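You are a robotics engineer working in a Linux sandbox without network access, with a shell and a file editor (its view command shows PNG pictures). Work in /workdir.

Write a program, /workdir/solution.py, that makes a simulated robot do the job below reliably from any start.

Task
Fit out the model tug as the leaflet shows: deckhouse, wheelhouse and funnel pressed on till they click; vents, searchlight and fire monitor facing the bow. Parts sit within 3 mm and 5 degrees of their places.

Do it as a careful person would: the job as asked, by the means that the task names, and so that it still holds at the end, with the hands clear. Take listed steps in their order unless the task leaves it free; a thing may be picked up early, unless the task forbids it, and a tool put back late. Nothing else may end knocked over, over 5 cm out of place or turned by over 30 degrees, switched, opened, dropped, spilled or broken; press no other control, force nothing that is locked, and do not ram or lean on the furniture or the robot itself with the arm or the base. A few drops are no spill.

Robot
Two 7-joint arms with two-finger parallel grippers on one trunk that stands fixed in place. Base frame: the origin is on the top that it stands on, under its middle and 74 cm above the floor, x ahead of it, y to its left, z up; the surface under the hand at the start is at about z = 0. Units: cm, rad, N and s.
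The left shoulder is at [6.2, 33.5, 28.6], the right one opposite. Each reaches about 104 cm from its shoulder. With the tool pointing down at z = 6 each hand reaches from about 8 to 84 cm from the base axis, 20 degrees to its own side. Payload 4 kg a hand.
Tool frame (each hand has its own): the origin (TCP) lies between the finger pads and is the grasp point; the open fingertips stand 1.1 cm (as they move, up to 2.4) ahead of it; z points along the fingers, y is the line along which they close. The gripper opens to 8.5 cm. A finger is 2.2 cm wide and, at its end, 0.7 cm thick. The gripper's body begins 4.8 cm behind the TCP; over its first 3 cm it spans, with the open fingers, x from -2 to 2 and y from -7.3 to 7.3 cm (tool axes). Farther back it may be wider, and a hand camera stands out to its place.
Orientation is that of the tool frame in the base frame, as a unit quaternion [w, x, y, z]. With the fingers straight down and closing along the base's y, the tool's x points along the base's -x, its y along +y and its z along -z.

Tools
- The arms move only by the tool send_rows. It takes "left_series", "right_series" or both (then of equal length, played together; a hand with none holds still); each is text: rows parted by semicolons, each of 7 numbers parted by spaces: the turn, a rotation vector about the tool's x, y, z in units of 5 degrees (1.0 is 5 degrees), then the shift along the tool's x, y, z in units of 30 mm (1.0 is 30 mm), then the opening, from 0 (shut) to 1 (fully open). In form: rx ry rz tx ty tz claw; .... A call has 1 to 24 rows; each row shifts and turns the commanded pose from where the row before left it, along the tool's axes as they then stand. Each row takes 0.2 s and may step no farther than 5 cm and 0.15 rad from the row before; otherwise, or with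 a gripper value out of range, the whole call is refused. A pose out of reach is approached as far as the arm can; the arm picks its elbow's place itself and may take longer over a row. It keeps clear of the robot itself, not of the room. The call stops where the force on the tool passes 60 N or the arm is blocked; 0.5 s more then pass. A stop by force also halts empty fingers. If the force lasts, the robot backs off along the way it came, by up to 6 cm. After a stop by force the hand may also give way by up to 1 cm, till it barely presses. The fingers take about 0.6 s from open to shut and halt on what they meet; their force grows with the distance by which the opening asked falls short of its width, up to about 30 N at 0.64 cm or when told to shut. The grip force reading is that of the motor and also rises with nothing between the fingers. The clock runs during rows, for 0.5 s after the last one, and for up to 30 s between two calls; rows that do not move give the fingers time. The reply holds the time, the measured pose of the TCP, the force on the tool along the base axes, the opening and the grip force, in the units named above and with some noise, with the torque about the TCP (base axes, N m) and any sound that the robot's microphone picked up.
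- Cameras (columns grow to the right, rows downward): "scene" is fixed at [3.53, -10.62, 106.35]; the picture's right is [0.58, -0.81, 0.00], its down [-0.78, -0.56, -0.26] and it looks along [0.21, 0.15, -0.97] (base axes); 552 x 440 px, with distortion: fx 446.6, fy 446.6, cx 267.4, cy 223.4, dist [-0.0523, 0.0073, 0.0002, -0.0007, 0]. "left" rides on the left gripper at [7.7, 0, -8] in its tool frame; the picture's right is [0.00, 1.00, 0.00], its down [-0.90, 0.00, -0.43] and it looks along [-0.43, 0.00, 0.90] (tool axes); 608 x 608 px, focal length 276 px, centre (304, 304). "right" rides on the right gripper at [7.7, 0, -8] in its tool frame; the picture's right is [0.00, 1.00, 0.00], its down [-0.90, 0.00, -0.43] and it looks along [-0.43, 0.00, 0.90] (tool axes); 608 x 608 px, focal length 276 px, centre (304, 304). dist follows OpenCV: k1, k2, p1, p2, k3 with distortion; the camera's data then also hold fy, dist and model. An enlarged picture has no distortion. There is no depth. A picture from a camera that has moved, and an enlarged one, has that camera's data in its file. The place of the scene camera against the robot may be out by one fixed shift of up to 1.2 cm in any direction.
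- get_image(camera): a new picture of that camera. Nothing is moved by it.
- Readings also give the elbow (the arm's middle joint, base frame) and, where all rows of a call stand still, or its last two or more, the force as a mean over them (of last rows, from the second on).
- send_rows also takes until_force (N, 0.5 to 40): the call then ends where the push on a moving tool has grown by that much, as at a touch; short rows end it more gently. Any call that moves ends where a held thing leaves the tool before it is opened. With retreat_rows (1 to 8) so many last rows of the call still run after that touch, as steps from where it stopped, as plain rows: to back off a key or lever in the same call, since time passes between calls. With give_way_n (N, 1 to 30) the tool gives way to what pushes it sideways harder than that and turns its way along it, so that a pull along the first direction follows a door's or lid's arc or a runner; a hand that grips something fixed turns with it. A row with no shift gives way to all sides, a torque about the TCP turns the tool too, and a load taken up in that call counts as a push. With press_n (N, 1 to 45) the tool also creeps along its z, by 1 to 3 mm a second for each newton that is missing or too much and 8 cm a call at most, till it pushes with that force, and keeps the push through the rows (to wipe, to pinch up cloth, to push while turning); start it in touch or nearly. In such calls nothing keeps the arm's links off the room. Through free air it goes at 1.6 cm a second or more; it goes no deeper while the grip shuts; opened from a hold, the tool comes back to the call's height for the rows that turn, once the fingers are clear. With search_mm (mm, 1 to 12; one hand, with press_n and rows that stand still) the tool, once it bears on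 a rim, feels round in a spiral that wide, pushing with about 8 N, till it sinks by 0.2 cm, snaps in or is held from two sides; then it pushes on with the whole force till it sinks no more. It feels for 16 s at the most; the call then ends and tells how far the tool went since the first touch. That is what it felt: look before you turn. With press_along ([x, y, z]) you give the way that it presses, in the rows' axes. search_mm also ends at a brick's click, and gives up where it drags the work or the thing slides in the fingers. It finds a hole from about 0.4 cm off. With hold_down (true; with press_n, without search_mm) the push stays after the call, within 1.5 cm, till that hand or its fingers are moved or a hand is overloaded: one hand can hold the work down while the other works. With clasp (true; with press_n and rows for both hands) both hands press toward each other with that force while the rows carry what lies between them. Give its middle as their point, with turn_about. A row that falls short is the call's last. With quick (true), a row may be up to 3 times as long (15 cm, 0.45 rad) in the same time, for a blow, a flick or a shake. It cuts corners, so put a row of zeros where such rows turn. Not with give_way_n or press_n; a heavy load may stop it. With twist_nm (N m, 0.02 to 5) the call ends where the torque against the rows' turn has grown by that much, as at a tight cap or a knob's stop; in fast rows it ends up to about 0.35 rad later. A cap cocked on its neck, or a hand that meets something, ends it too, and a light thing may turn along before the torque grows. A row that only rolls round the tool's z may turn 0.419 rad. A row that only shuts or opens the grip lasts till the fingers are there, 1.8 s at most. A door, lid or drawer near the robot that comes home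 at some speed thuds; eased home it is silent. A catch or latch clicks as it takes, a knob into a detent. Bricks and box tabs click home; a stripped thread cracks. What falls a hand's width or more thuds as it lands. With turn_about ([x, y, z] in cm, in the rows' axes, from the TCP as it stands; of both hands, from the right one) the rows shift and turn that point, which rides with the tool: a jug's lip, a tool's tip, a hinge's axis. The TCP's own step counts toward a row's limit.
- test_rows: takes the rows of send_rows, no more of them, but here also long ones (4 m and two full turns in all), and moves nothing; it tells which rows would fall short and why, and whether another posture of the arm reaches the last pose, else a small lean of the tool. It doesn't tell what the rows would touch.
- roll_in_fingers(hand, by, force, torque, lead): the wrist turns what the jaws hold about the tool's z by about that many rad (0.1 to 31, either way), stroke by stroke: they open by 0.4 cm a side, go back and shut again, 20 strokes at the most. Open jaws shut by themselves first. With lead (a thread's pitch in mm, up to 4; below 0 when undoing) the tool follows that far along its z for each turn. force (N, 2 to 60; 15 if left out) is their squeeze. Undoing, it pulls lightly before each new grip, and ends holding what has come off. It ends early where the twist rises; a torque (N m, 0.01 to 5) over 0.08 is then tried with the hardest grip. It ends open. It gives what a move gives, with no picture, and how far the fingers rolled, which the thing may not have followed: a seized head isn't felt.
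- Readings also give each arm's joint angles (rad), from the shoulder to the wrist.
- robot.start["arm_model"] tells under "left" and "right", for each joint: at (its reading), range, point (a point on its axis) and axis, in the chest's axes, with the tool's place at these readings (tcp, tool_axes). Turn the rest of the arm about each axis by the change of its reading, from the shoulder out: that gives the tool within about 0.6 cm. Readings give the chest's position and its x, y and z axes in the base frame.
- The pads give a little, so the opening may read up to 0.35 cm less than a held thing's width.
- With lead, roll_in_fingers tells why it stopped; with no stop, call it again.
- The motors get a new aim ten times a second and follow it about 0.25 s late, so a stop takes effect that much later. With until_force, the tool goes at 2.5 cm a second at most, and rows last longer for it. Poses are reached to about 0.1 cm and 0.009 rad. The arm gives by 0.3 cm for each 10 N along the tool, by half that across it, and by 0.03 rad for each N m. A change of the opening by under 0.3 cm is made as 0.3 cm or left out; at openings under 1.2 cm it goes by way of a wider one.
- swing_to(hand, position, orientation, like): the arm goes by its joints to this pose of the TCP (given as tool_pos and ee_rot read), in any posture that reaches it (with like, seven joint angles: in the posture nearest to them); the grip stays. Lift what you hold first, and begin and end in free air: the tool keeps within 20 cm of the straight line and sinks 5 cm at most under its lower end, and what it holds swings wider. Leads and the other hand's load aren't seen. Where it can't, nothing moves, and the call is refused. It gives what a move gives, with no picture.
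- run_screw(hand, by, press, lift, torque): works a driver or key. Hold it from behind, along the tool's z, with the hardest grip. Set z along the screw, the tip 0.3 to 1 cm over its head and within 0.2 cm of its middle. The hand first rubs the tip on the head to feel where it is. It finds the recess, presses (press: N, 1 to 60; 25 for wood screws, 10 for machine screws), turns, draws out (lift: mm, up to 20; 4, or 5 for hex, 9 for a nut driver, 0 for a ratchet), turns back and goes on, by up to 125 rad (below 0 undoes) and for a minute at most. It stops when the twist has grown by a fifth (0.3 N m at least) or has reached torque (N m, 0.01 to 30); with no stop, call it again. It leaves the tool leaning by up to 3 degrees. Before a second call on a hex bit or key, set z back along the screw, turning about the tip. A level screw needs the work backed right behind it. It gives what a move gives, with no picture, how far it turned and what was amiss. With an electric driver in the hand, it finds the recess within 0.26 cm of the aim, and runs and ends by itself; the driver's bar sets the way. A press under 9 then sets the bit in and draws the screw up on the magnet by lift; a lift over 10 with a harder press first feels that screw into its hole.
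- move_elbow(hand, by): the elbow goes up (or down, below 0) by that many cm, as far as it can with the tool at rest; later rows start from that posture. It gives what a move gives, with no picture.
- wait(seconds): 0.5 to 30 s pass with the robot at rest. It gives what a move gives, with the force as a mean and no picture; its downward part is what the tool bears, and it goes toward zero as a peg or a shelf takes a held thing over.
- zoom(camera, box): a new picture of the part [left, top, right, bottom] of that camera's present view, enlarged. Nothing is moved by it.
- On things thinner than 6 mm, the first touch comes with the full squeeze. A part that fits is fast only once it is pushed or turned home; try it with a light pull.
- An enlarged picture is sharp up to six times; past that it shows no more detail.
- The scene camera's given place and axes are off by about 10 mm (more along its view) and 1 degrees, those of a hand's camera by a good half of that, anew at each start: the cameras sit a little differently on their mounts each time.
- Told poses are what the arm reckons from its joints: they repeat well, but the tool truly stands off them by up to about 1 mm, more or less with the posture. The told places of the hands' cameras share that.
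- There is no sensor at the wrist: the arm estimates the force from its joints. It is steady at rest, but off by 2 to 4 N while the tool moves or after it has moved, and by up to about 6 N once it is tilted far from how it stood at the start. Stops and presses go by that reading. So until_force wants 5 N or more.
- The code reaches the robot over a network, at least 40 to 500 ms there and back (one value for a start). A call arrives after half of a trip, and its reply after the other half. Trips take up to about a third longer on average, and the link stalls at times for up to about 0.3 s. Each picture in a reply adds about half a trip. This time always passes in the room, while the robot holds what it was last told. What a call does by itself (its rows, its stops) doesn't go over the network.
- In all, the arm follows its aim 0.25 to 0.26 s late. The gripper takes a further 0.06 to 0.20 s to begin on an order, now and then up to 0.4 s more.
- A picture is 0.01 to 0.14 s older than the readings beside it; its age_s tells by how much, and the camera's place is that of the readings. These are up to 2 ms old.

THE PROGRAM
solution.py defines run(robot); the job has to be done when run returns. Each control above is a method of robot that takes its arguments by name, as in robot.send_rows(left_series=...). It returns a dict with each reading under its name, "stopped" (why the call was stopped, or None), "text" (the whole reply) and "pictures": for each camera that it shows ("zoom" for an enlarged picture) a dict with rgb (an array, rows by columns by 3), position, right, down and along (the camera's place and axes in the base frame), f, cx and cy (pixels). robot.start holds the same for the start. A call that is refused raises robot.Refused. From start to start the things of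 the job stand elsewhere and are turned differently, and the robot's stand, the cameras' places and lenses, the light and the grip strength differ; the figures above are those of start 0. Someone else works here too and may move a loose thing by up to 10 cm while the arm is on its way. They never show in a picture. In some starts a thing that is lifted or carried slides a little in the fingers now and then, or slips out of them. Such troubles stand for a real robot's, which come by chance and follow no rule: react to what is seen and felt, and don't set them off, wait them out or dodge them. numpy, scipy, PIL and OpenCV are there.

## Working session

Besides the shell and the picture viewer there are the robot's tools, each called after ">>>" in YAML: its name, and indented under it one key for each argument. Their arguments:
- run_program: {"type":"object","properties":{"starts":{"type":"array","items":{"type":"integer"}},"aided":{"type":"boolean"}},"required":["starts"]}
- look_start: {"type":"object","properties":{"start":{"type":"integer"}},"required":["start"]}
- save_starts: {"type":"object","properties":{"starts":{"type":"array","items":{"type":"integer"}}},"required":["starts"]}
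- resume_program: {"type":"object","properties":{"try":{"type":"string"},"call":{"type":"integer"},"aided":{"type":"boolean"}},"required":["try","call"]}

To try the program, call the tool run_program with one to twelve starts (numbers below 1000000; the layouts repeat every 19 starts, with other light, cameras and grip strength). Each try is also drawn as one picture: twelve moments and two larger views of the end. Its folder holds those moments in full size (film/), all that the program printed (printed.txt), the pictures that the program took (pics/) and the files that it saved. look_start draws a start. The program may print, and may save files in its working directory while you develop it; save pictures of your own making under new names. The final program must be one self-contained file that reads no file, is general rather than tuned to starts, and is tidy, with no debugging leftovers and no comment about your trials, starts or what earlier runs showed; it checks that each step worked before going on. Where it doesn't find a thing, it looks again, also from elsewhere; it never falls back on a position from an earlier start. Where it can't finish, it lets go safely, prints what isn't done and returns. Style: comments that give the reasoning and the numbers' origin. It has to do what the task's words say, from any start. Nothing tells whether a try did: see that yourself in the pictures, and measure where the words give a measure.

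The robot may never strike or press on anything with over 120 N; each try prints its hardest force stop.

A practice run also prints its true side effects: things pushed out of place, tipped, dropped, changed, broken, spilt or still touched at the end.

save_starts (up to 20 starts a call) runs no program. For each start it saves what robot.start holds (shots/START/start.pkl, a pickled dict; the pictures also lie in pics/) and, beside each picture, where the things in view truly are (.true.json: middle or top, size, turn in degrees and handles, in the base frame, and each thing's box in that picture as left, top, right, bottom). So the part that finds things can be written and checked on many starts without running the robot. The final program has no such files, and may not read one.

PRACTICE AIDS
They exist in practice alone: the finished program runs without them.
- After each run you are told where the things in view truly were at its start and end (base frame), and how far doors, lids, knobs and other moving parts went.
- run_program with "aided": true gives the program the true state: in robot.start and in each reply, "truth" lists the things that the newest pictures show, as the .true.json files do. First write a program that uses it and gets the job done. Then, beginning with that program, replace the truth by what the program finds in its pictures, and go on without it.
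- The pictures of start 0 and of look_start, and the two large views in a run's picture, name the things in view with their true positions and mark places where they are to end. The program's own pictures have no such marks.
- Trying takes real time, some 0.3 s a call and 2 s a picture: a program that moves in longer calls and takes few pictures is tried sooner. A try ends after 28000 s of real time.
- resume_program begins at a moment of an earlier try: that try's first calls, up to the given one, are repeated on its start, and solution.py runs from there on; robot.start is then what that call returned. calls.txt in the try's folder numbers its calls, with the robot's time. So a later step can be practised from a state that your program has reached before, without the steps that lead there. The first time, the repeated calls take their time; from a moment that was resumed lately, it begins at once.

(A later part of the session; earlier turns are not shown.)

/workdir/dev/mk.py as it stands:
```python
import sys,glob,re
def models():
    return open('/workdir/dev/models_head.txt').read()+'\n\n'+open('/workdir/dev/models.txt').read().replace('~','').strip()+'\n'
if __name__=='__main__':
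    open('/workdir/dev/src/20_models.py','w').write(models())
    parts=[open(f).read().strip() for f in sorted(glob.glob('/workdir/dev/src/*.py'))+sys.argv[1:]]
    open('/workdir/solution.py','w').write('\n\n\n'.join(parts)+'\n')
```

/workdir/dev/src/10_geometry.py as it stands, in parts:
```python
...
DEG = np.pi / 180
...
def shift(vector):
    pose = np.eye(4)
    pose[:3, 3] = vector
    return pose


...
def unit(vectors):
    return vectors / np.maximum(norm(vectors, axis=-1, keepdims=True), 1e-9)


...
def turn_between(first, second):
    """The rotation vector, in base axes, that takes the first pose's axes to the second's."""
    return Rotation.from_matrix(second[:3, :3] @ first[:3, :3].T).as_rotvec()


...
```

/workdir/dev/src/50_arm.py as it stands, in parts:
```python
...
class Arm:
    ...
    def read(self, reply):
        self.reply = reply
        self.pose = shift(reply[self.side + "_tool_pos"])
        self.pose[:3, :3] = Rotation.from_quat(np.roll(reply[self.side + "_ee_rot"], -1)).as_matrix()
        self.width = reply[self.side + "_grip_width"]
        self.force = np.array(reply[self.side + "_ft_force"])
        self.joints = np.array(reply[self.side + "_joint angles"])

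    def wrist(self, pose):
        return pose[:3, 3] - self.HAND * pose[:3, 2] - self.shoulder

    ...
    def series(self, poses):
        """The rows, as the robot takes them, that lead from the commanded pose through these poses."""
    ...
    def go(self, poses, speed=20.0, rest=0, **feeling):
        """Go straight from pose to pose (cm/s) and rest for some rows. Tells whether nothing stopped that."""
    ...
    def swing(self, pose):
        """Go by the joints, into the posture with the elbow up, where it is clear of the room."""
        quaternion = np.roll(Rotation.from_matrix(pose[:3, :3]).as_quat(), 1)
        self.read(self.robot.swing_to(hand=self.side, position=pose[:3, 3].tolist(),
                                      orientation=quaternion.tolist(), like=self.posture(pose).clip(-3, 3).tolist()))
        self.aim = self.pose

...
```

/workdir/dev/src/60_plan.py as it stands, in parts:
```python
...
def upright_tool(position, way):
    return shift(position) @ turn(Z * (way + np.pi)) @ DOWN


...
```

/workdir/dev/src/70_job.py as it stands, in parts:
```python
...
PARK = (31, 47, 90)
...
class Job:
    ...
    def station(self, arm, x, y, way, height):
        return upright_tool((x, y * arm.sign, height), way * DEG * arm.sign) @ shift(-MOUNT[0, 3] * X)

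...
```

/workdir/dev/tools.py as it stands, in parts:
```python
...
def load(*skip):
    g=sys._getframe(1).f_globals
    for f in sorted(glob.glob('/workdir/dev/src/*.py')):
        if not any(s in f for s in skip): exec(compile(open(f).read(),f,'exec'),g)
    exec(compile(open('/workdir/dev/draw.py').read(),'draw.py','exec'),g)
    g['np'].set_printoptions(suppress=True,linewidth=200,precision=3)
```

View /workdir/runs/011_start13/film.png

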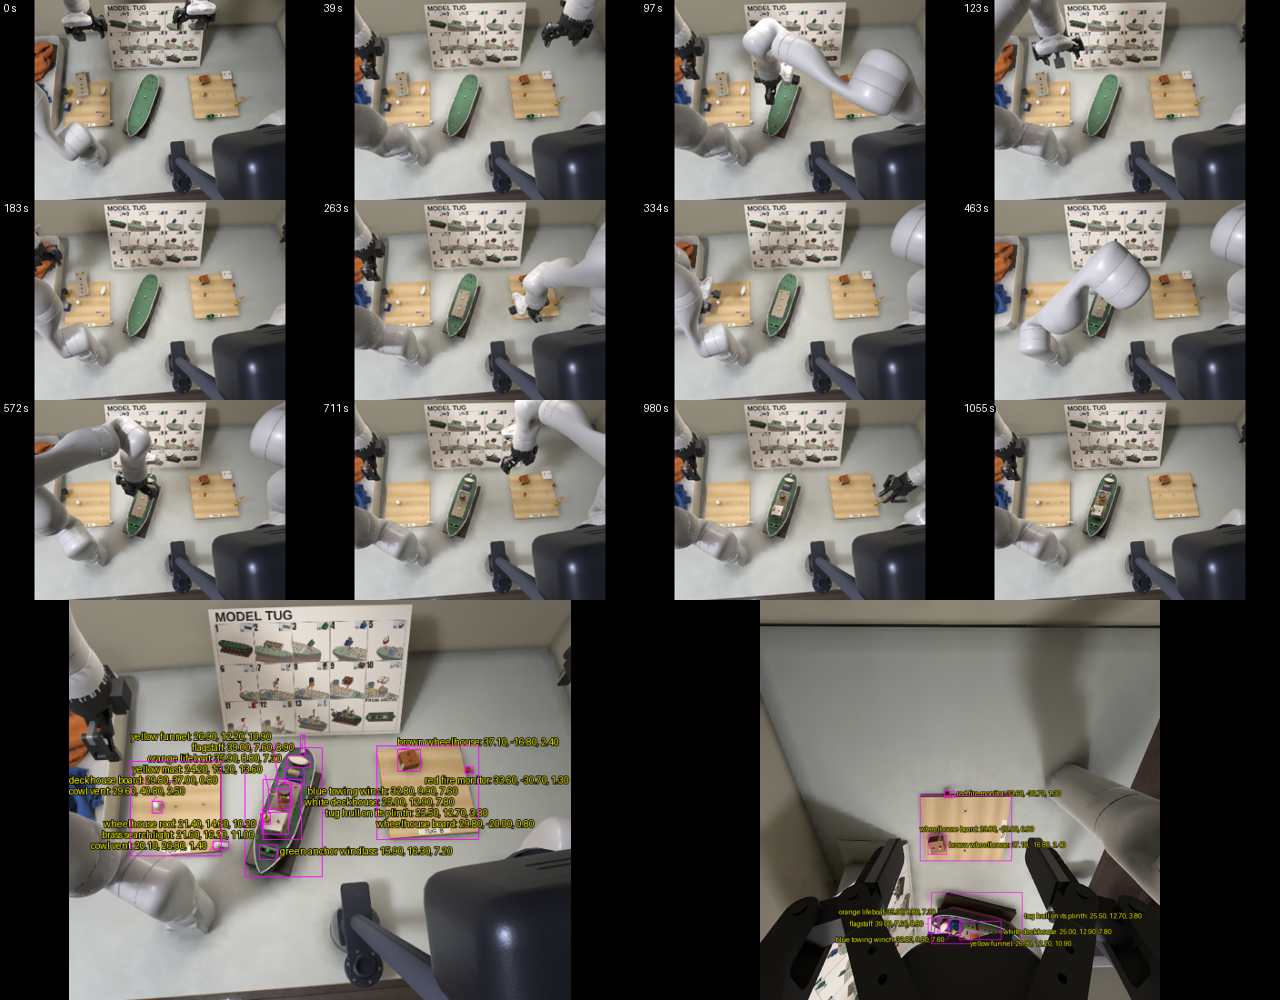

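```bash
cd /workdir/runs; ls 011_start13 | grep -v '^v' ; sed -n 150,156p 011_start13/calls.txt | cut -c1-400; sed 's/\(left\|right\) joints allow.*z of: \[[^]]*\]//' 011_start13/log.txt | grep -v "go trim\|go grip\|go let_go" | sed -n '85,300p' | sed 's/the force on the tool changed by as much as was asked; the commanded pose now lies on the row.s line, as far along as the tool got/FORCE/' | cut -c1-260
```

```text
calls.txt
film
film.png
log.txt
printed.txt
rec.pkl
solution.py
150 268.9 s send_rows
151 269.0 s zoom
152 270.9 s send_rows
153 271.1 s zoom
154 272.5 s send_rows
155 273.6 s send_rows
156 276.4 s send_rows
  ship change [-0.01  0.    0.  ] [-0.    0.02 -0.21]
  SEATED lifeboat [-0.01  0.02  0.09] [-0.1  0.1  0.1]
  likeliest find_part flagstaff v[49, 50] [9.81 0.84 0.83] c=[23.61 31.1   3.77] tilt 0 yaw -90 low 1.03
PLAN flagstaff left 3s at 527s final=True w=1.08 y=[0. 1. 0.] tip=[-0.6   0.    0.94] lean 32->32 spare 1.5 take=[23.57 29.76  3.87] leave=[37.75  8.03  9.22]
  support pick flagstaff v[51] [8.21 0.89 0.95]
   go pick t=439 {'until_force': 8} p=[23.53 29.7   3.64] F=[ 1. -2.  2.] w=2.59 
  support check_grip flagstaff v[52] [7.93 0.87 0.64]
  grip change [ 0.05 -0.   -0.04] [-0.4  0.1 -0.5]
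  support check_grip flagstaff v[53] [6.87 0.81 0.62]
  grip change [ 0.04  0.01 -0.04] [-0.3 -0.   0.4]
  ship change [-0.01  0.07  0.02] [-0.   -0.01 -0.06]
  support check_grip flagstaff v[54] [7.53 0.86 0.6 ]
  grip change [ 0.02  0.   -0.02] [-0.  -0.   0.1]
  ship change [ 0.01 -0.01  0.01] [-0.01 -0.02 -0.07]
   go fit_on t=458 {'until_force': 6} p=[37.76  8.07  9.13] F=[0. 0. 1.] w=1.12  stopped in row 11 (left hand): FORCE
   go fit_on t=460 {'press_n': 9} p=[37.77  8.06  9.12] F=[-1.  1.  9.] w=1.12 
  ship change [-0.01  0.02  0.01] [-0.02  0.02  0.31]
  SEATED flagstaff [-0.03  0.03  0.  ] [-0.1  0.1 -0.3]
  likeliest find_part port vent v[57, 58] [6.76 0.82 0.83] c=[29.54 40.74  2.53] tilt 1 yaw 25 low 0.93
PLAN port vent left 7s at 582s final=True w=1.30 y=[1. 0. 0.] tip=[0.05 0.   1.4 ] lean 0->0 spare 1.5 take=[29.54 40.74  4.7 ] leave=[29.02  9.88 12.49]
  support pick port vent v[59] [6.42 0.88 0.96]
   go pick t=490 {'until_force': 8} p=[30.21 37.82  5.74] F=[ 1. -1.  1.] w=2.75 
  likeliest find_part port vent v[60, 61] [6.9  0.83 0.82] c=[29.53 40.73  2.57] tilt 0 yaw 25 low 0.98
PLAN port vent left 7s at 606s final=True w=1.30 y=[1. 0. 0.] tip=[0.05 0.   1.4 ] lean 0->0 spare 1.5 take=[29.52 40.73  4.7 ] leave=[29.02  9.88 12.49]
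  support pick port vent v[62] [6.44 0.88 0.96]
   go pick t=512 {'until_force': 8} p=[30.18 37.8   5.73] F=[0. 1. 1.] w=2.75 
  likeliest find_part port vent v[63, 64] [6.95 0.84 0.81] c=[29.57 40.72  2.62] tilt 0 yaw 25 low 1.04
PLAN port vent left 6s at 628s final=True w=1.30 y=[1. 0. 0.] tip=[0.05 0.   1.4 ] lean 0->0 spare 1.5 take=[29.53 40.73  4.7 ] leave=[29.02  9.88 12.49]
  support pick port vent v[65] [6.24 0.86 0.96]
   go pick t=535 {'until_force': 8} p=[30.19 37.78  5.71] F=[ 1. -0.  2.] w=2.82 
  likeliest find_part port vent v[66, 67] [6.64 0.82 0.81] c=[29.56 40.73  2.61] tilt 1 yaw 25 low 1.01
PLAN port vent left 7s at 650s final=True w=1.30 y=[1. 0. 0.] tip=[0.05 0.   1.4 ] lean 0->0 spare 1.5 take=[29.53 40.73  4.7 ] leave=[29.02  9.88 12.49]
  support pick port vent v[68] [6.29 0.86 0.96]
   go pick t=558 {'until_force': 8} p=[30.15 37.69  5.76] F=[ 0. -0.  1.] w=2.75 
  likeliest find_part starboard vent v[69, 70] [5.23 0.73 0.95] c=[20.   26.24  1.73] tilt 2 yaw 109 low 0.13
PLAN starboard vent left 6s at 674s final=True w=1.30 y=[-1.  0.  0.] tip=[0.05 0.26 1.81] lean 24->24 spare 1.5 take=[20.61 26.49  4.  ] leave=[30.25 13.17 12.68]
  support pick starboard vent v[71] [5.47 0.78 0.89]
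   go pick t=579 {'until_force': 8} p=[21.16 23.59  4.99] F=[ 1. -2.  3.] w=2.75 
  likeliest find_part starboard vent v[72, 73] [5.58 0.75 0.96] c=[19.97 26.26  1.67] tilt 2 yaw 108 low 0.07
PLAN starboard vent left 3s at 691s final=True w=1.30 y=[-1.  0.  0.] tip=[0.05 0.26 1.81] lean 24->24 spare 1.5 take=[20.62 26.49  4.  ] leave=[30.25 13.17 12.68]
  support pick starboard vent v[74] [5.37 0.77 0.89]
   go pick t=596 {'until_force': 8} p=[21.12 23.6   4.98] F=[2. 0. 1.] w=2.75 
  likeliest find_part starboard vent v[75, 76] [5.19 0.72 0.96] c=[20.02 26.19  1.8 ] tilt 3 yaw 109 low 0.19
PLAN starboard vent left 4s at 708s final=True w=1.30 y=[-1.  0.  0.] tip=[0.05 0.26 1.81] lean 24->24 spare 1.5 take=[20.62 26.43  4.  ] leave=[30.25 13.17 12.68]
  support pick starboard vent v[77] [5.08 0.76 0.89]
   go pick t=614 {'until_force': 8} p=[21.14 23.55  4.94] F=[ 3. -1.  1.] w=2.75 
  likeliest find_part starboard vent v[78, 79] [5.5  0.75 0.97] c=[19.99 26.75  1.71] tilt 20 yaw 111 low 0.05
PLAN starboard vent left 4s at 725s final=True w=1.30 y=[-1.  0.  0.] tip=[0.05 0.49 2.29] lean 36->24 spare 1.5 take=[20.42 27.91  4.33] leave=[30.17 12.96 13.16]
  support pick starboard vent v[80] [3.69 0.72 0.78]
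   go pick t=633 {'until_force': 8} p=[20.89 24.97  5.45] F=[0. 0. 3.] w=2.85  stopped in row 5 (left hand): FORCE
  likeliest find_part funnel v[81, 82] [6.32 0.86 0.57] c=[34.71 46.41  3.34] tilt 0 yaw 97 low 1.08
PLAN funnel left 18s at 757s final=True w=2.68 y=[0. 1. 0.] tip=[0. 0. 2.] lean 0->0 spare 1.5 take=[34.66 46.4   5.26] leave=[26.84 12.19 13.04]
  support pick funnel v[83] [10.27  0.88  0.69]
   go pick t=662 {'until_force': 8} p=[34.72 46.53  5.18] F=[ 0. -0.  3.] w=4.19 
  support check_grip funnel v[84] [17.82  0.91  0.91]
  grip change [ 0.11  0.01 -0.18] [ 0.1  0.2 -2.1]
  support check_grip funnel v[85] [15.86  0.88  0.9 ]
  grip change [ 0.01  0.   -0.01] [-0.   0.1  0.1]
  ship change [ 0.02 -0.04  0.  ] [-0.05  0.17 -0.12]
  support check_grip funnel v[86] [15.11  0.86  0.88]
  grip change [-0. -0.  0.] [-0.  0. -0.]
  ship change [ 0.02 -0.01 -0.01] [-0.05  0.08  0.04]
   go fit_on t=686 {'until_force': 6} p=[26.84 12.25 13.11] F=[ 0. -1.  3.] w=2.56  stopped in row 10 (left hand): FORCE
   go fit_on t=688 {'press_n': 28} p=[26.79 12.26 12.96] F=[-4.  2. 26.] w=2.56  heard: snap
  ship change [0.01 0.01 0.04] [-0.11  0.    0.07]
  SEATED funnel [-0.    0.01  0.13] [-0.3 -0.2  0.6]
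  likeliest find_part wheelhouse v[89, 90] [3.17 0.83 0.58] c=[ 37.12 -16.78   2.5 ] tilt 0 yaw 11 low 0.98
PLAN wheelhouse right 5s at 827s final=True w=3.88 y=[ 0. -1.  0.] tip=[0.  0.  0.7] lean 0->0 spare 1.5 take=[ 37.09 -16.79   3.85] leave=[21.38 14.23 11.68]
  support pick wheelhouse v[91] [-6.48  0.97  0.31]
   go pick t=721 {'until_force': 8} p=[ 36.8  -16.94   3.53] F=[-0. -0.  0.] w=5.41 
  likeliest find_part wheelhouse v[92, 93] [2.8  0.82 0.57] c=[ 37.12 -16.78   2.46] tilt 0 yaw 11 low 0.93
PLAN wheelhouse right 5s at 848s final=True w=3.88 y=[ 0. -1.  0.] tip=[0.  0.  0.7] lean 0->0 spare 1.5 take=[ 37.1  -16.79   3.85] leave=[21.38 14.23 11.68]
  support pick wheelhouse v[94] [-6.21  0.96  0.32]
   go pick t=740 {'until_force': 8} p=[ 36.79 -16.98   3.49] F=[-0. -1.  0.] w=5.41 
  likeliest find_part wheelhouse v[95, 96] [4.62 0.83 0.61] c=[ 37.11 -16.77   2.49] tilt 0 yaw 11 low 0.97
PLAN wheelhouse right 5s at 869s final=True w=3.88 y=[ 0. -1.  0.] tip=[0.  0.  0.7] lean 0->0 spare 1.5 take=[ 37.09 -16.79   3.85] leave=[21.38 14.23 11.68]
  support pick wheelhouse v[97] [-6.79  0.96  0.31]
   go pick t=758 {'until_force': 8} p=[ 36.82 -17.03   3.49] F=[-0. -1.  0.] w=5.41 
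  likeliest find_part wheelhouse v[98, 99] [5.15 0.85 0.61] c=[ 37.13 -16.78   2.48] tilt 0 yaw 11 low 0.96
PLAN wheelhouse right 5s at 890s final=True w=3.88 y=[ 0. -1.  0.] tip=[0.  0.  0.7] lean 0->0 spare 1.5 take=[ 37.1  -16.79   3.85] leave=[21.38 14.23 11.68]
  support pick wheelhouse v[100] [-8.14  0.96  0.27]
  likeliest find_part roof v[101, 102] [18.97  0.91  0.99] c=[ 39.22 -28.07   1.84] tilt 1 yaw 2 low 0.91
PLAN roof right 4s at 908s final=True w=4.45 y=[ 0. -1.  0.] tip=[0.  0.  0.2] lean 0->0 spare 1.5 take=[ 39.22 -28.07   3.27] leave=[21.39 14.23 13.51]
  support pick roof v[103] [18.2   0.97  0.98]
   go pick t=790 {'until_force': 8} p=[ 38.86 -28.26   3.02] F=[-1. -0. -0.] w=6.02 
  likeliest find_part roof v[104, 105] [18.6   0.9   0.99] c=[ 39.23 -28.08   1.82] tilt 1 yaw 2 low 0.88
PLAN roof right 4s at 928s final=True w=4.45 y=[ 0. -1.  0.] tip=[0.  0.  0.2] lean 0->0 spare 1.5 take=[ 39.23 -28.08   3.27] leave=[21.39 14.23 13.51]
  support pick roof v[106] [18.04  0.96  0.98]
   go pick t=807 {'until_force': 8} p=[ 38.89 -28.24   3.04] F=[-1. -2.  0.] w=6.02 
  likeliest find_part roof v[107, 108] [18.97  0.91  0.99] c=[ 39.21 -28.07   1.8 ] tilt 1 yaw 2 low 0.87
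PLAN roof right 5s at 948s final=True w=4.45 y=[ 0. -1.  0.] tip=[0.  0.  0.2] lean 0->0 spare 1.5 take=[ 39.22 -28.07   3.27] leave=[21.39 14.23 13.51]
  support pick roof v[109] [17.94  0.96  0.97]
   go pick t=825 {'until_force': 8} p=[ 38.88 -28.22   3.05] F=[-1.  0. -1.] w=6.02 
  likeliest find_part roof v[110, 111] [18.86  0.91  0.99] c=[ 39.2  -28.07   1.81] tilt 1 yaw 2 low 0.88
PLAN roof right 4s at 966s final=True w=4.45 y=[ 0. -1.  0.] tip=[0.  0.  0.2] lean 0->0 spare 1.5 take=[ 39.2  -28.07   3.27] leave=[21.39 14.23 13.51]
  support pick roof v[112] [18.18  0.96  0.98]
   go pick t=842 {'until_force': 8} p=[ 38.95 -28.26   3.15] F=[0. 0. 0.] w=6.02 
  support check_grip roof v[113] [11.16  0.89  0.88]
  grip change [ 0.    0.   -0.04] [ 0.3 -0.8 -0.1]
  support check_grip roof v[114] [14.89  0.92  0.94]
  grip change [-0.01 -0.    0.01] [-0.  -0.1  0.1]
  ship change [-0.04  0.05  0.01] [ 0.09 -0.01 -0.07]
  support check_grip roof v[115] [15.33  0.92  0.95]
  grip change [ 0.01  0.   -0.01] [ 0.  -0.1  0. ]
  ship change [-0.02  0.01 -0.01] [ 0.08  0.04 -0.31]
   go fit_on t=864 {'until_force': 6} p=[21.35 14.23 13.05] F=[1. 0. 0.] w=4.42 
   go fit_on t=866 {'press_n': 9} p=[21.37 14.26 11.67] F=[-0. -1.  1.] w=4.42 
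  ship change [ 0.06 -0.05 -0.01] [ 0.11 -0.05  0.15]
  SEATED roof [ 0.03  0.05 -0.7 ] [ 4.9  0.9 -0.6]
  likeliest find_part fire monitor v[118, 119] [5.84 0.8  0.86] c=[ 33.59 -30.69   1.29] tilt 0 yaw -176 low 0.03
PLAN fire monitor right 0s at 1031s None
  likeliest find_part fire monitor v[120, 121] [5.77 0.8  0.86] c=[ 33.61 -30.7    1.34] tilt 0 yaw -176 low 0.08
PLAN fire monitor right 0s at 1040s None
  likeliest find_part fire monitor v[122, 123] [5.82 0.8  0.86] c=[ 33.59 -30.71   1.29] tilt 0 yaw -176 low 0.03
PLAN fire monitor right 0s at 1049s None
  likeliest find_part fire monitor v[124, 125] [6.   0.82 0.87] c=[ 33.58 -30.7    1.28] tilt 0 yaw -176 low 0.02
PLAN fire monitor right 0s at 1058s None
  likeliest find_part searchlight v[126, 127] [5.55 0.83 0.77] c=[ 29.49 -15.8    2.16] tilt 0 yaw -27 low 0.95
PLAN searchlight right 6s at 1073s final=True w=1.30 y=[-1.  0.  0.] tip=[0. 0. 1.] lean 0->0 spare 1.5 take=[ 29.48 -15.8    4.3 ] leave=[21.54 15.47 15.53]
  support pick searchlight v[128] [5.75 0.87 0.8 ]
   go pick t=928 {'until_force': 8} p=[ 29.55 -15.78   4.28] F=[-1. -2. -0.] w=2.85 
  support check_grip searchlight v[129] [4.31 0.83 0.69]
  grip change [-0.04  0.06  0.01] [ 0.3  0.2 -0.4]
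  support check_grip searchlight v[130] [5.37 0.86 0.76]
  grip change [ 0.01 -0.   -0.01] [-0.1  0.1  0.2]
  ship change [0.05 0.01 0.01] [ 0.2   0.29 -0.11]
  support check_grip searchlight v[131] [5.49 0.89 0.79]
  grip change [-0.02  0.    0.02] [-0.   0.   0.4]
  ship change [0.02 0.04 0.02] [ 0.16  0.24 -0.19]
   go fit_on t=947 {'until_force': 6} p=[21.58 15.55 15.22] F=[ 0.  1. -0.] w=1.28 
   go fit_on t=948 {'press_n': 9} p=[21.54 15.79 13.99] F=[-0.  3.  2.] w=1.28 
  ship change [-0.08 -0.04 -0.01] [ 0.04 -0.18  0.28]
  SEATED searchlight [ 0.11 -0.08  0.46] [-2.8 -5.8 -3.9]
  likeliest find_part mast v[134, 135] [18.52  0.81  0.84] c=[ 23.97 -29.39   5.9 ] tilt 0 yaw 12 low 0.89
PLAN mast right 24s at 1160s final=True w=0.72 y=[-1.  0.  0.] tip=[0.   0.48 5.14] lean 32->32 spare 1.5 take=[ 24.14 -30.16   8.07] leave=[23.94 12.42 15.87]
  support pick mast v[136] [17.88  0.86  0.92]
   go pick t=980 {'until_force': 8} p=[ 24.63 -31.13   8.44] F=[ 0.  0. -0.] w=2.24  the right upper arm leant on something, up to 63 N hardest press of base, trunk or arm so far: 62 N stops so far: 1 stopped in row 11 (right hand): the arm was block
  likeliest find_part mast v[137, 138] [17.89  0.81  0.84] c=[ 23.99 -29.4    5.95] tilt 0 yaw -168 low 0.93
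PLAN mast right 23s at 1202s final=True w=0.72 y=[1. 0. 0.] tip=[ 0.   -0.48  5.14] lean 32->32 spare 1.5 take=[ 24.14 -30.18   8.07] leave=[23.94 12.42 15.87]
  support pick mast v[139] [17.51  0.85  0.91]
   go pick t=1004 {'until_force': 8} p=[ 24.17 -30.13   8.12] F=[-0.  0.  0.] w=2.21  hardest press of base, trunk or arm so far: 62 N stops so far: 1
  support check_grip mast v[140] [9.99 0.76 0.68]
  grip change [-0.01  0.01 -0.06] [ 0.   0.7 -0.6]
  support check_grip mast v[141] [9.53 0.71 0.75]
  grip change [ 0. -0.  0.] [-0.2  0.  -0. ]
  ship change [ 0.03 -0.1   0.  ] [-0.7  -0.33  0.24]
  support check_grip mast v[142] [9.15 0.72 0.72]
  grip change [-0.  0. -0.] [ 0.1 -0.1  0.1]
  ship change [-0.02  0.01  0.03] [-0.38 -0.05 -0.22]
   go fit_on t=1032 {'until_force': 6} p=[23.89 12.41 15.79] F=[-0. -1. -0.] w=0.51  hardest press of base, trunk or arm so far: 62 N stops so far: 1 stopped in row 11 (right hand): the force on the tool changed by as much as was asked; the commanded
   go fit_on t=1033 {'press_n': 9} p=[23.91 12.45 15.78] F=[-2. -2.  8.] w=0.51  hardest press of base, trunk or arm so far: 62 N stops so far: 1
  ship change [-0.   -0.01 -0.01] [-0.07 -0.06  0.07]
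  SEATED mast [-0.02 -0.02 -0.06] [-0.8 -0.1 -0.4]
```

```bash
cd /workdir/runs; python3 - <<'E'
import pickle,numpy as np
np.set_printoptions(suppress=True,linewidth=220,precision=2)
R=pickle.load(open('011_start13/rec.pkl','rb'))
for r in R:
    if r['kind']=='view' and (r['n'] in range(134,145) or r['n'] in range(51,60)): print(r['n'],r['side'],r['by'],r['pose'][:3,3],r['pose'][:3,2],r['q'],len(r['truth']))
print([r for r in R if r['kind']=='view'][141]['truth'][:2])
E
sed 's/\(left\|right\) joints allow.*z of: \[[^]]*\]//' 011_start9/log.txt | grep -v "go trim\|go let_go" | sed 's/the force on the tool changed by as much as was asked; the commanded pose now lies on the row.s line, as far along as the tool got/FORCE/' | cut -c1-300 | sed -n '3,135p' | grep -v "support check_grip \(deck\|windl\|winch\|life\)\|go grip.*w=[3-9]"
```

```text
51 left pick [23.51 27.04  8.04] [-0.01  0.53 -0.85] [ 1.48  0.64  0.8   2.4  -0.05  0.65 -2.24] 16
52 left look_at_load [23.58 29.77  7.37] [-0.    0.53 -0.85] [ 1.42  0.66  0.81  2.47 -0.04  0.55 -2.17] 16
53 left fit_on [37.74  8.05 11.26] [ 0.5  -0.18 -0.85] [ 1.56  0.52  0.94  2.47  0.77 -0.26 -1.24] 16
54 left fit_on [37.75  8.04 10.04] [ 0.5  -0.18 -0.85] [ 1.56  0.58  0.95  2.48  0.74 -0.32 -1.23] 16
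55 left inspect [34.79 10.77 15.03] [ 0.5  -0.18 -0.85] [ 1.75  0.29  1.07  2.54  0.54 -0.07 -0.96] 16
56 left inspect [31.99  3.21 14.9 ] [ 0.5  -0.17 -0.85] [ 1.91  0.39  0.96  2.39  0.41  0.1  -1.09] 16
57 left two_views [32.81 30.11 22.98] [-0.01  0.01 -1.  ] [ 0.91 -0.    0.81  2.13  0.01  1.02 -0.41] 16
58 left two_views [27.8  45.36 23.06] [-0.01  0.01 -1.  ] [ 0.75 -0.15  1.15  2.19  0.17  1.03 -0.01] 16
59 left pick [30.1  37.83  8.52] [-0.01  0.01 -1.  ] [ 0.54  0.43  0.96  2.47 -0.7   0.54 -1.  ] 16
134 right two_views [ 26.26 -20.99  21.92] [-0.01 -0.01 -1.  ] [ 1.29 -0.09  0.71  2.24  0.08  0.98 -0.42] 16
135 right two_views [ 29.43 -36.69  21.99] [-0.01 -0.01 -1.  ] [ 1.17 -0.22  1.15  2.24  0.24  1.01  0.04] 16
136 right pick [ 24.99 -33.21  12.7 ] [-0.11  0.52 -0.85] [ 1.8  -0.51  2.29  2.39 -0.06  0.78 -0.83] 16
137 right two_views [ 29.22 -36.57  21.98] [-0.  0. -1.] [ 1.18 -0.25  1.15  2.25  0.26  1.01  0.01] 16
138 right two_views [ 26.04 -20.85  22.02] [-0.  0. -1.] [ 1.31 -0.11  0.72  2.25  0.08  0.98 -0.45] 16
139 right pick [ 24.66 -33.04  12.65] [-0.11  0.53 -0.84] [ 0.21  0.62  1.2   2.4  -0.75  1.28  0.24] 16
140 right look_at_load [ 24.21 -30.25  11.52] [-0.11  0.52 -0.85] [ 0.27  0.62  1.18  2.47 -0.82  1.22  0.24] 16
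141 right fit_on [24.01 12.28 20.37] [ 0.18  0.51 -0.84] [ 0.81  0.29 -0.44  2.13  0.5   0.2   2.68] 16
142 right fit_on [24.09 12.28 17.16] [ 0.19  0.5  -0.85] [ 1.02  0.34 -0.2   2.17  0.61  0.1   2.56] 16
143 right inspect [27.55 10.64 23.81] [ 0.19  0.49 -0.85] [ 0.4   0.29 -0.81  2.04  0.45  0.37  2.83] 16
144 right inspect [20.06 13.56 23.86] [ 0.18  0.5  -0.85] [ 0.76  0.25 -0.65  2.04  0.61  0.4   2.47] 16
[{'name': 'tug hull on its plinth', 'centre': [25.5, 12.7, 3.8], 'size': [30.0, 10.0, 7.6], 'yaw': 159.0, 'tilt': 0, 'foot_top_z': [0.0, 7.6]}, {'name': 'wheelhouse roof', 'centre': [21.4, 14.6, 10.2], 'size': [4.4, 4.4, 1.8], 'yaw': 159.0, 'tilt': 19, 'foot_top_z': [8.6, 11.8]}]
  support get_bearings hull v[0, 1, 2, 3, 4, 5, 6] [116.28   0.76   0.96]
  likeliest find_part wheelhouse v[0, 1, 2, 3] [-2.55  0.71  0.56] c=[ 38.3  -40.19   2.41] tilt 0 yaw 101 low 0.90
  likeliest find_part roof v[0, 1, 2, 3] [10.95  0.65  0.97] c=[ 26.89 -29.22   1.77] tilt 1 yaw -171 low 0.82
  likeliest find_part windlass v[0, 1, 2, 3] [4.02 0.4  0.86] c=[ 30.29 -35.02   1.92] tilt 1 yaw 26 low 0.90
  likeliest find_part mast v[0, 1, 2, 3] [12.21  0.67  0.86] c=[ 40.09 -33.85   5.93] tilt 0 yaw 148 low 0.92
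  likeliest find_part searchlight v[0, 1, 2, 3] [4.48 0.68 0.91] c=[ 30.17 -39.63   2.11] tilt 1 yaw -67 low 0.89
  likeliest find_part fire monitor v[0, 1, 2, 3] [3.74 0.64 0.92] c=[ 44.72 -32.63   2.13] tilt 0 yaw 108 low 0.87
  likeliest find_part windlass v[0, 1, 2, 3] [4.02 0.4  0.86] c=[ 30.29 -35.02   1.92] tilt 1 yaw 26 low 0.90
  support get_bearings hull v[7, 8, 9, 10, 11, 12, 13] [95.7   0.76  0.95]
  likeliest find_part deckhouse v[7, 8, 9, 10] [50.7   0.75  0.93] c=[41.24 17.28  2.48] tilt 2 yaw -85 low 0.78
  likeliest find_part winch v[7, 8, 9, 10] [12.8   0.63  0.91] c=[23.81 17.17  2.35] tilt 1 yaw -124 low 0.93
  likeliest find_part funnel v[7, 8, 9, 10] [11.47  0.81  0.8 ] c=[43.08 30.87  3.26] tilt 0 yaw -53 low 1.00
  likeliest find_part lifeboat v[7, 8, 9, 10] [15.07  0.81  0.95] c=[29.57 32.9   1.95] tilt 1 yaw -152 low 0.91
  likeliest find_part flagstaff v[7, 8, 9, 10] [5.51 0.66 0.79] c=[28.3  20.62  3.73] tilt 0 yaw -88 low 0.99
  likeliest find_part port vent v[7, 8, 9, 10] [3.42 0.59 0.87] c=[36.48 28.93  2.43] tilt 1 yaw -178 low 0.84
  likeliest find_part starboard vent v[7, 8, 9, 10] [1.22 0.36 0.93] c=[42.71 37.75  0.5 ] tilt 93 yaw -93 low -0.45
  likeliest find_part starboard vent v[7, 8, 9, 10] [1.22 0.36 0.93] c=[42.71 37.75  0.5 ] tilt 93 yaw -93 low -0.45
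  likeliest find_part deckhouse v[14, 15] [64.3   0.8   0.95] c=[41.36 17.28  2.54] tilt 2 yaw -85 low 0.84
PLAN deckhouse left 8s at 304s final=True w=4.80 y=[0. 1. 0.] tip=[0.  0.  0.8] lean 0->0 spare 1.5 take=[41.35 17.28  3.88] leave=[29.2  -4.76  9.12]
  support pick deckhouse v[16] [44.59  0.9   0.91]
   go pick t=216 {'until_force': 8} p=[41.23 17.21  3.9 ] F=[-2.  2.  2.] w=6.31 
  grip change [ 0.01  0.   -0.05] [-0.2  0.7 -0.2]
  grip change [ 0.03 -0.   -0.07] [ 0.1  0.5 -0.1]
  ship change [ 0.07 -0.03  0.  ] [-0.01 -0.01  0.01]
  grip change [ 0.   -0.   -0.01] [ 0. -0.  0.]
  ship change [ 0.04  0.01 -0.  ] [-0.01 -0.02  0.02]
   go fit_on t=237 {'until_force': 6} p=[29.29 -4.79  9.84] F=[-2.  2.  0.] w=4.8  stopped in row 4 (left hand): FORCE
   go fit_on t=244 {'press_n': 10, 'search_mm': 4} p=[29.12 -4.77  9.36] F=[-1.  0.  2.] w=4.8  the left tool went since the first touch: [-0.15, 0.0, 0.01] stopped in row 2 (left hand): it sank and bears again, or is held from two sides; the commanded pose is n
   go fit_on t=247 {'press_n': 28} p=[29.09 -4.81  9.22] F=[-6.  6. 28.] w=4.8  heard: snap
  ship change [-0.18 -0.02  0.  ] [-0.08 -0.08 -0.58]
  SEATED deckhouse [ 0.01 -0.02  0.16] [-0.2 -0.1 -0.3]
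  likeliest find_part windlass v[22, 23, 24, 25] [-5.77  0.3   0.05] c=[27.4  41.38  0.87] tilt 135 yaw -162 low -0.47
  likeliest find_part windlass v[22, 23, 24, 25] [-5.77  0.3   0.05] c=[27.4  41.38  0.87] tilt 135 yaw -162 low -0.47
  likeliest find_part windlass v[26, 27, 28, 29] [3.83 0.4  0.85] c=[ 30.37 -35.07   1.92] tilt 1 yaw -154 low 0.89
  likeliest find_part windlass v[26, 27, 28, 29] [3.83 0.4  0.85] c=[ 30.37 -35.07   1.92] tilt 1 yaw -154 low 0.89
  likeliest find_part windlass v[30, 31, 32, 33] [4.59 0.41 0.86] c=[ 30.35 -35.1    1.94] tilt 0 yaw -154 low 0.92
  likeliest find_part windlass v[34, 35] [16.43  0.73  0.82] c=[ 30.35 -35.08   1.93] tilt 1 yaw 26 low 0.90
PLAN windlass right 4s at 520s final=True w=1.96 y=[-1.  0.  0.] tip=[-0.   0.   0.4] lean 0->0 spare 1.5 take=[ 30.34 -35.08   3.69] leave=[21.22  0.83  8.96]
  support pick windlass v[36] [14.41  0.84  0.67]
   go pick t=413 {'until_force': 8} p=[ 30.2  -34.9    3.73] F=[-1. -2.  0.] w=3.44 
   go grip t=419 {} p=[ 30.25 -35.12   3.65] F=[-2. -1.  0.] w=2.0 
  grip change [ 0.   -0.   -0.06] [ 0.6  0.  -0.3]
  grip change [ 0.03  0.01 -0.04] [-0.7  0.3 -0. ]
  ship change [-0.08  0.08 -0.01] [ 0.01 -0.   -0.19]
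  grip change [ 0.01 -0.   -0.01] [ 0.1 -0.1  0. ]
  ship change [-0.    0.03 -0.01] [ 0.01  0.01 -0.02]
   go fit_on t=439 {'until_force': 6} p=[21.14  0.96  8.95] F=[ 0. -0.  1.] w=2.0  stopped in row 10 (right hand): FORCE
   go fit_on t=440 {'press_n': 9} p=[21.15  0.96  8.94] F=[-0. -3. 10.] w=2.0 
   go grip t=444 {} p=[21.14  0.96  8.95] F=[ 0. -1.  1.] w=2.56 
  ship change [ 0.02 -0.01  0.  ] [ 0.01 -0.02  0.22]
  SEATED windlass [ 0.02 -0.02  0.08] [-0.2  0.   0. ]
  likeliest find_part winch v[42, 43] [14.32  0.68  0.92] c=[23.89 17.17  2.26] tilt 0 yaw 56 low 0.85
PLAN winch left 5s at 596s final=True w=3.56 y=[0. 1. 0.] tip=[0.04 0.   0.4 ] lean 8->8 spare 1.5 take=[23.74 16.94  3.56] leave=[36.06 -9.66  8.87]
  support pick winch v[44] [10.99  0.68  0.92]
   go pick t=481 {'until_force': 8} p=[23.81 16.99  2.77] F=[-2.  2.  5.] w=5.12  stopped in row 7 (left hand): FORCE
  likeliest find_part winch v[45, 46] [14.2   0.67  0.91] c=[23.9  17.16  2.28] tilt 0 yaw 56 low 0.88
PLAN winch left 5s at 617s final=True w=3.56 y=[0. 1. 0.] tip=[0.04 0.   0.4 ] lean 8->8 spare 1.5 take=[23.75 16.93  3.56] leave=[36.06 -9.66  8.87]
  support pick winch v[47] [11.89  0.68  0.95]
   go pick t=504 {'until_force': 8} p=[23.73 16.96  3.47] F=[-1. -1.  3.] w=5.12 
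  grip change [-0.02 -0.01 -0.04] [0.5 1.5 0.2]
  grip change [0. 0. 0.] [ 0.2 -0.5  0.1]
  ship change [ 0.05 -0.07 -0.01] [ 0.    0.   -0.04]
  grip change [ 0.03  0.   -0.03] [-0.1  1.4  0. ]
  ship change [0.   0.02 0.04] [-0.    0.03  0.1 ]
   go fit_on t=524 {'until_force': 6} p=[36.15 -9.75  8.95] F=[-3. -1.  4.] w=3.6  stopped in row 11 (left hand): FORCE
   go fit_on t=525 {'press_n': 9} p=[36.15 -9.74  8.94] F=[-3.  0.  9.] w=3.6 
  ship change [-0.   -0.02 -0.02] [0.02 0.02 0.01]
  SEATED winch [-0.02  0.01  0.03] [0.1 0.1 0.1]
  likeliest find_part lifeboat v[53, 54] [16.75  0.84  0.96] c=[29.67 32.93  2.  ] tilt 0 yaw 28 low 0.97
PLAN lifeboat left 6s at 677s final=True w=5.00 y=[ 0. -1.  0.] tip=[-0.07  0.    1.1 ] lean 8->8 spare 0.8 take=[29.85 33.04  4.07] leave=[ 38.84 -11.67   9.38]
  support pick lifeboat v[55] [18.4   0.92  0.86]
   go pick t=555 {'until_force': 8} p=[29.72 33.11  3.87] F=[-1.  1.  2.] w=5.84 
  grip change [ 0.02 -0.01 -0.1 ] [ 0.1  0.1 -0. ]
  grip change [ 0.01 -0.   -0.02] [ 0.  -0.2  0. ]
  ship change [ 0.02 -0.   -0.03] [ 0.01  0.01 -0.1 ]
  grip change [ 0.01  0.   -0.02] [-0.1  0.  -0.1]
  ship change [ 0.03  0.01 -0.  ] [0.01 0.01 0.14]
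   go fit_on t=579 {'until_force': 6} p=[ 38.81 -11.63   9.36] F=[-4.  2.  1.] w=5.0  stopped in row 10 (left hand): FORCE
   go fit_on t=580 {'press_n': 9} p=[ 38.81 -11.63   9.36] F=[-6.  4. 10.] w=5.0 
  ship change [-0.03 -0.    0.04] [0.03 0.05 0.  ]
  SEATED lifeboat [0.03 0.04 0.07] [ 0.8  0.2 -0.6]
  likeliest find_part flagstaff v[61, 62] [7.76 0.76 0.79] c=[28.37 20.63  3.63] tilt 0 yaw -87 low 0.89
PLAN flagstaff left 3s at 729s final=True w=1.08 y=[ 0. -1.  0.] tip=[-0.14  0.    0.67] lean 16->16 spare 1.5 take=[28.44 19.43  3.88] leave=[ 40.37 -12.74   9.19]
  support pick flagstaff v[63] [7.18 0.82 0.69]
   go pick t=610 {'until_force': 8} p=[28.28 19.46  3.53] F=[-3.  0.  3.] w=2.56 
  likeliest find_part flagstaff v[64, 65] [7.86 0.76 0.79] c=[28.38 20.62  3.65] tilt 0 yaw -87 low 0.91
PLAN flagstaff left 5s at 751s final=True w=1.08 y=[ 0. -1.  0.] tip=[-0.2   0.    0.69] lean 24->24 spare 1.5 take=[28.47 19.17  3.79] leave=[ 40.17 -12.6    9.1 ]
  support pick flagstaff v[66] [7.24 0.84 0.73]
   go pick t=634 {'until_force': 8} p=[28.32 19.12  3.47] F=[-4.  0.  4.] w=2.65 
   go grip t=639 {} p=[28.48 19.17  3.81] F=[-4.  1.  2.] w=1.12 
  support check_grip flagstaff v[67] [3.63 0.83 0.3 ]
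   go grip t=643 {} p=[28.45 19.2   7.31] F=[-3.  2.  0.] w=2.11 
  likeliest find_part flagstaff v[68, 69] [6.61 0.7  0.77] c=[28.44 20.61  3.68] tilt 0 yaw -89 low 0.94
PLAN flagstaff left 6s at 787s final=True w=1.08 y=[ 0. -1.  0.] tip=[-0.2   0.    0.69] lean 24->24 spare 1.5 take=[28.48 19.16  3.79] leave=[ 40.17 -12.6    9.1 ]
  support pick flagstaff v[70] [7.11 0.84 0.68]
   go pick t=667 {'until_force': 8} p=[28.38 19.09  3.5 ] F=[-2. -1.  2.] w=2.56 
   go grip t=672 {} p=[28.44 19.17  3.74] F=[-4. -0. -0.] w=1.12 
  support check_grip flagstaff v[71] [3.53 0.83 0.27]
   go grip t=676 {} p=[28.41 19.23  7.25] F=[-4.  2.  1.] w=2.11 
  likeliest find_part flagstaff v[72, 73] [0.67 0.35 0.77] c=[31.92 18.71  4.16] tilt 24 yaw 48 low 1.18
  likeliest find_part flagstaff v[74, 75] [11.35  0.73  0.95] c=[33.38 20.21  1.55] tilt 95 yaw 141 low 0.90
  likeliest find_part port vent v[76, 77] [4.43 0.77 0.78] c=[36.58 29.03  2.49] tilt 0 yaw -177 low 0.90
PLAN port vent left 8s at 847s final=True w=1.30 y=[1. 0. 0.] tip=[0.05 0.   1.4 ] lean 0->0 spare 1.5 take=[36.57 29.03  4.7 ] leave=[32.27 -8.73 12.42]
  support pick port vent v[78] [5.49 0.84 0.8 ]
   go pick t=717 {'until_force': 8} p=[36.45 29.05  4.41] F=[-0.  2.  1.] w=2.8 
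   go grip t=722 {} p=[36.61 29.06  4.72] F=[-2.  0.  2.] w=1.25 
  support check_grip port vent v[79] [4.41 0.84 0.67]
  grip change [ 0.01 -0.04 -0.07] [ 0.8  0.5 -3.9]
  support check_grip port vent v[80] [6.64 0.89 0.88]
  grip change [ 0.02 -0.   -0.02] [ 0.1 -0.1  0. ]
```

```bash
cd /workdir/dev; cat > x_exp.py <<'E'
np.set_printoptions(suppress=True,linewidth=220,precision=3)
def run(robot):
    L=open('log.txt','w')
    def log(*a): print(*a,file=L,flush=True)
    j=Job(robot)
    for arm in j.arms: arm.go([shift((31 - arm.aim[0, 3], 26 * arm.sign - arm.aim[1, 3], 0)) @ arm.aim])
    for arm in j.arms[::-1]: arm.swing(j.station(arm, *PARK, 32))
    a=j.arms[0]
    def sw(a):
        w=unit(a.wrist(a.pose)); e=np.array(a.reply[a.side+'_elbow'])-a.shoulder; up=unit(Z-w*w[2]); out=np.cross(up,w)*a.sign
        return f"swivel {np.arctan2(e@out,e@up)/DEG:.1f} elbow {a.reply[a.side+'_elbow']} q {a.joints} t {a.reply['time_s']}"
    P=upright_tool((30,40,16),0)
    a.go([upright_tool((30,40,25),1),P],rest=2); log('there',sw(a))
    for i in range(2): a.go([],rest=12); log('rest',sw(a))
    p0=a.pose
    r=robot.move_elbow(hand='left',by=10); a.read(r); log('elbow',sw(a),(a.pose-p0)[:3,3]); log(r['text'][-500:])
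    for i in range(3): a.go([],rest=6); log('rest6',sw(a))
    for i in range(4): a.go([shift(-0.5*Z)@a.aim],0.5); log('slow5',sw(a))
    r=robot.move_elbow(hand='left',by=10); a.read(r); log('elbow',sw(a))
    for i in range(3): a.go([shift(3*Z)@a.aim],15); log('fast1',sw(a))
    log(robot.test_rows(**a.series([shift(3*Z)@a.aim]))['text'])
    for pos in [(30,20,16),(30,5,18),(40,-5,18),(25,-10,18),(20,20,16),(40,35,16),(25,48,20),(30,5,16)]:
        a.go([upright_tool(pos,0)],rest=8); log(pos,sw(a))
    for ax in (X,Y,Z):
        p0=a.aim
        for k in list(range(1,11))+list(range(9,-6,-1))+[-3,0]:
            a.go([shift(0.03*k*ax)@p0]); log(f'{0.03*k:.2f}',(a.pose-p0)[:3,3].round(2),(turn_between(p0,a.pose)*1000).round(0),a.joints)
E
python3 mk.py x_exp.py
```

```text
(no output)
```

>>> run_program:
  starts: [9]
  aided: true

```text
start 9: the program ran to its end; ended at 165 s after 109 calls; force stops 0; side effects: none; picture: runs/012_start9/film.png
truly, at the start (base frame, cm): tug hull on its plinth middle [29.6, -5.0, 3.8], turned 145.0 degrees; wheelhouse roof middle [26.9, -29.2, 1.8], turned -171.0 degrees; brass searchlight middle [30.2, -39.7, 2.1], turned -67.0 degrees; red fire monitor middle [44.7, -32.7, 2.2], turned 107.0 degrees; yellow mast middle [40.1, -33.9, 5.9], turned -32.0 degrees; cowl vent middle [36.4, 29.0, 2.5], turned -177.0 degrees; cowl vent middle [23.4, 26.4, 2.5], turned -153.0 degrees; green anchor windlass middle [30.3, -35.1, 1.9], turned 26.0 degrees; blue towing winch middle [23.8, 17.2, 2.3], turned 56.0 degrees; orange lifeboat middle [29.6, 32.9, 2.0], turned -152.0 degrees; flagstaff middle [28.3, 20.7, 3.6], turned -88.0 degrees; white deckhouse middle [41.2, 17.3, 2.5], turned -85.0 degrees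; brown wheelhouse middle [38.3, -40.2, 2.4], turned 101.0 degrees; yellow funnel middle [43.0, 30.9, 3.2], turned 39.0 degrees; wheelhouse board middle [34.8, -31.5, 0.8], turned -89.0 degrees; tug leaflet middle [61.5, 5.4, 13.3], turned -91.0 degrees
truly, at the end (base frame, cm): tug hull on its plinth middle [29.6, -5.0, 3.8], turned 145.0 degrees; wheelhouse roof middle [26.9, -29.2, 1.8], turned -171.0 degrees; brass searchlight middle [30.2, -39.7, 2.1], turned -67.0 degrees; red fire monitor middle [44.7, -32.7, 2.2], turned 107.0 degrees; yellow mast middle [40.1, -33.9, 5.9], turned -32.0 degrees; cowl vent middle [36.4, 29.0, 2.5], turned -177.0 degrees; cowl vent middle [23.4, 26.4, 2.5], turned -153.0 degrees; green anchor windlass middle [30.3, -35.1, 1.9], turned 26.0 degrees; blue towing winch middle [23.8, 17.2, 2.3], turned 56.0 degrees; orange lifeboat middle [29.6, 32.9, 2.0], turned -152.0 degrees; flagstaff middle [28.3, 20.7, 3.6], turned -88.0 degrees; white deckhouse middle [41.2, 17.3, 2.5], turned -85.0 degrees; brown wheelhouse middle [38.3, -40.2, 2.4], turned 101.0 degrees; yellow funnel middle [43.0, 30.9, 3.2], turned 39.0 degrees; deckhouse board middle [34.3, 26.8, 0.8], turned -88.0 degrees; tug leaflet middle [61.5, 5.4, 13.3], turned -91.0 degrees
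```

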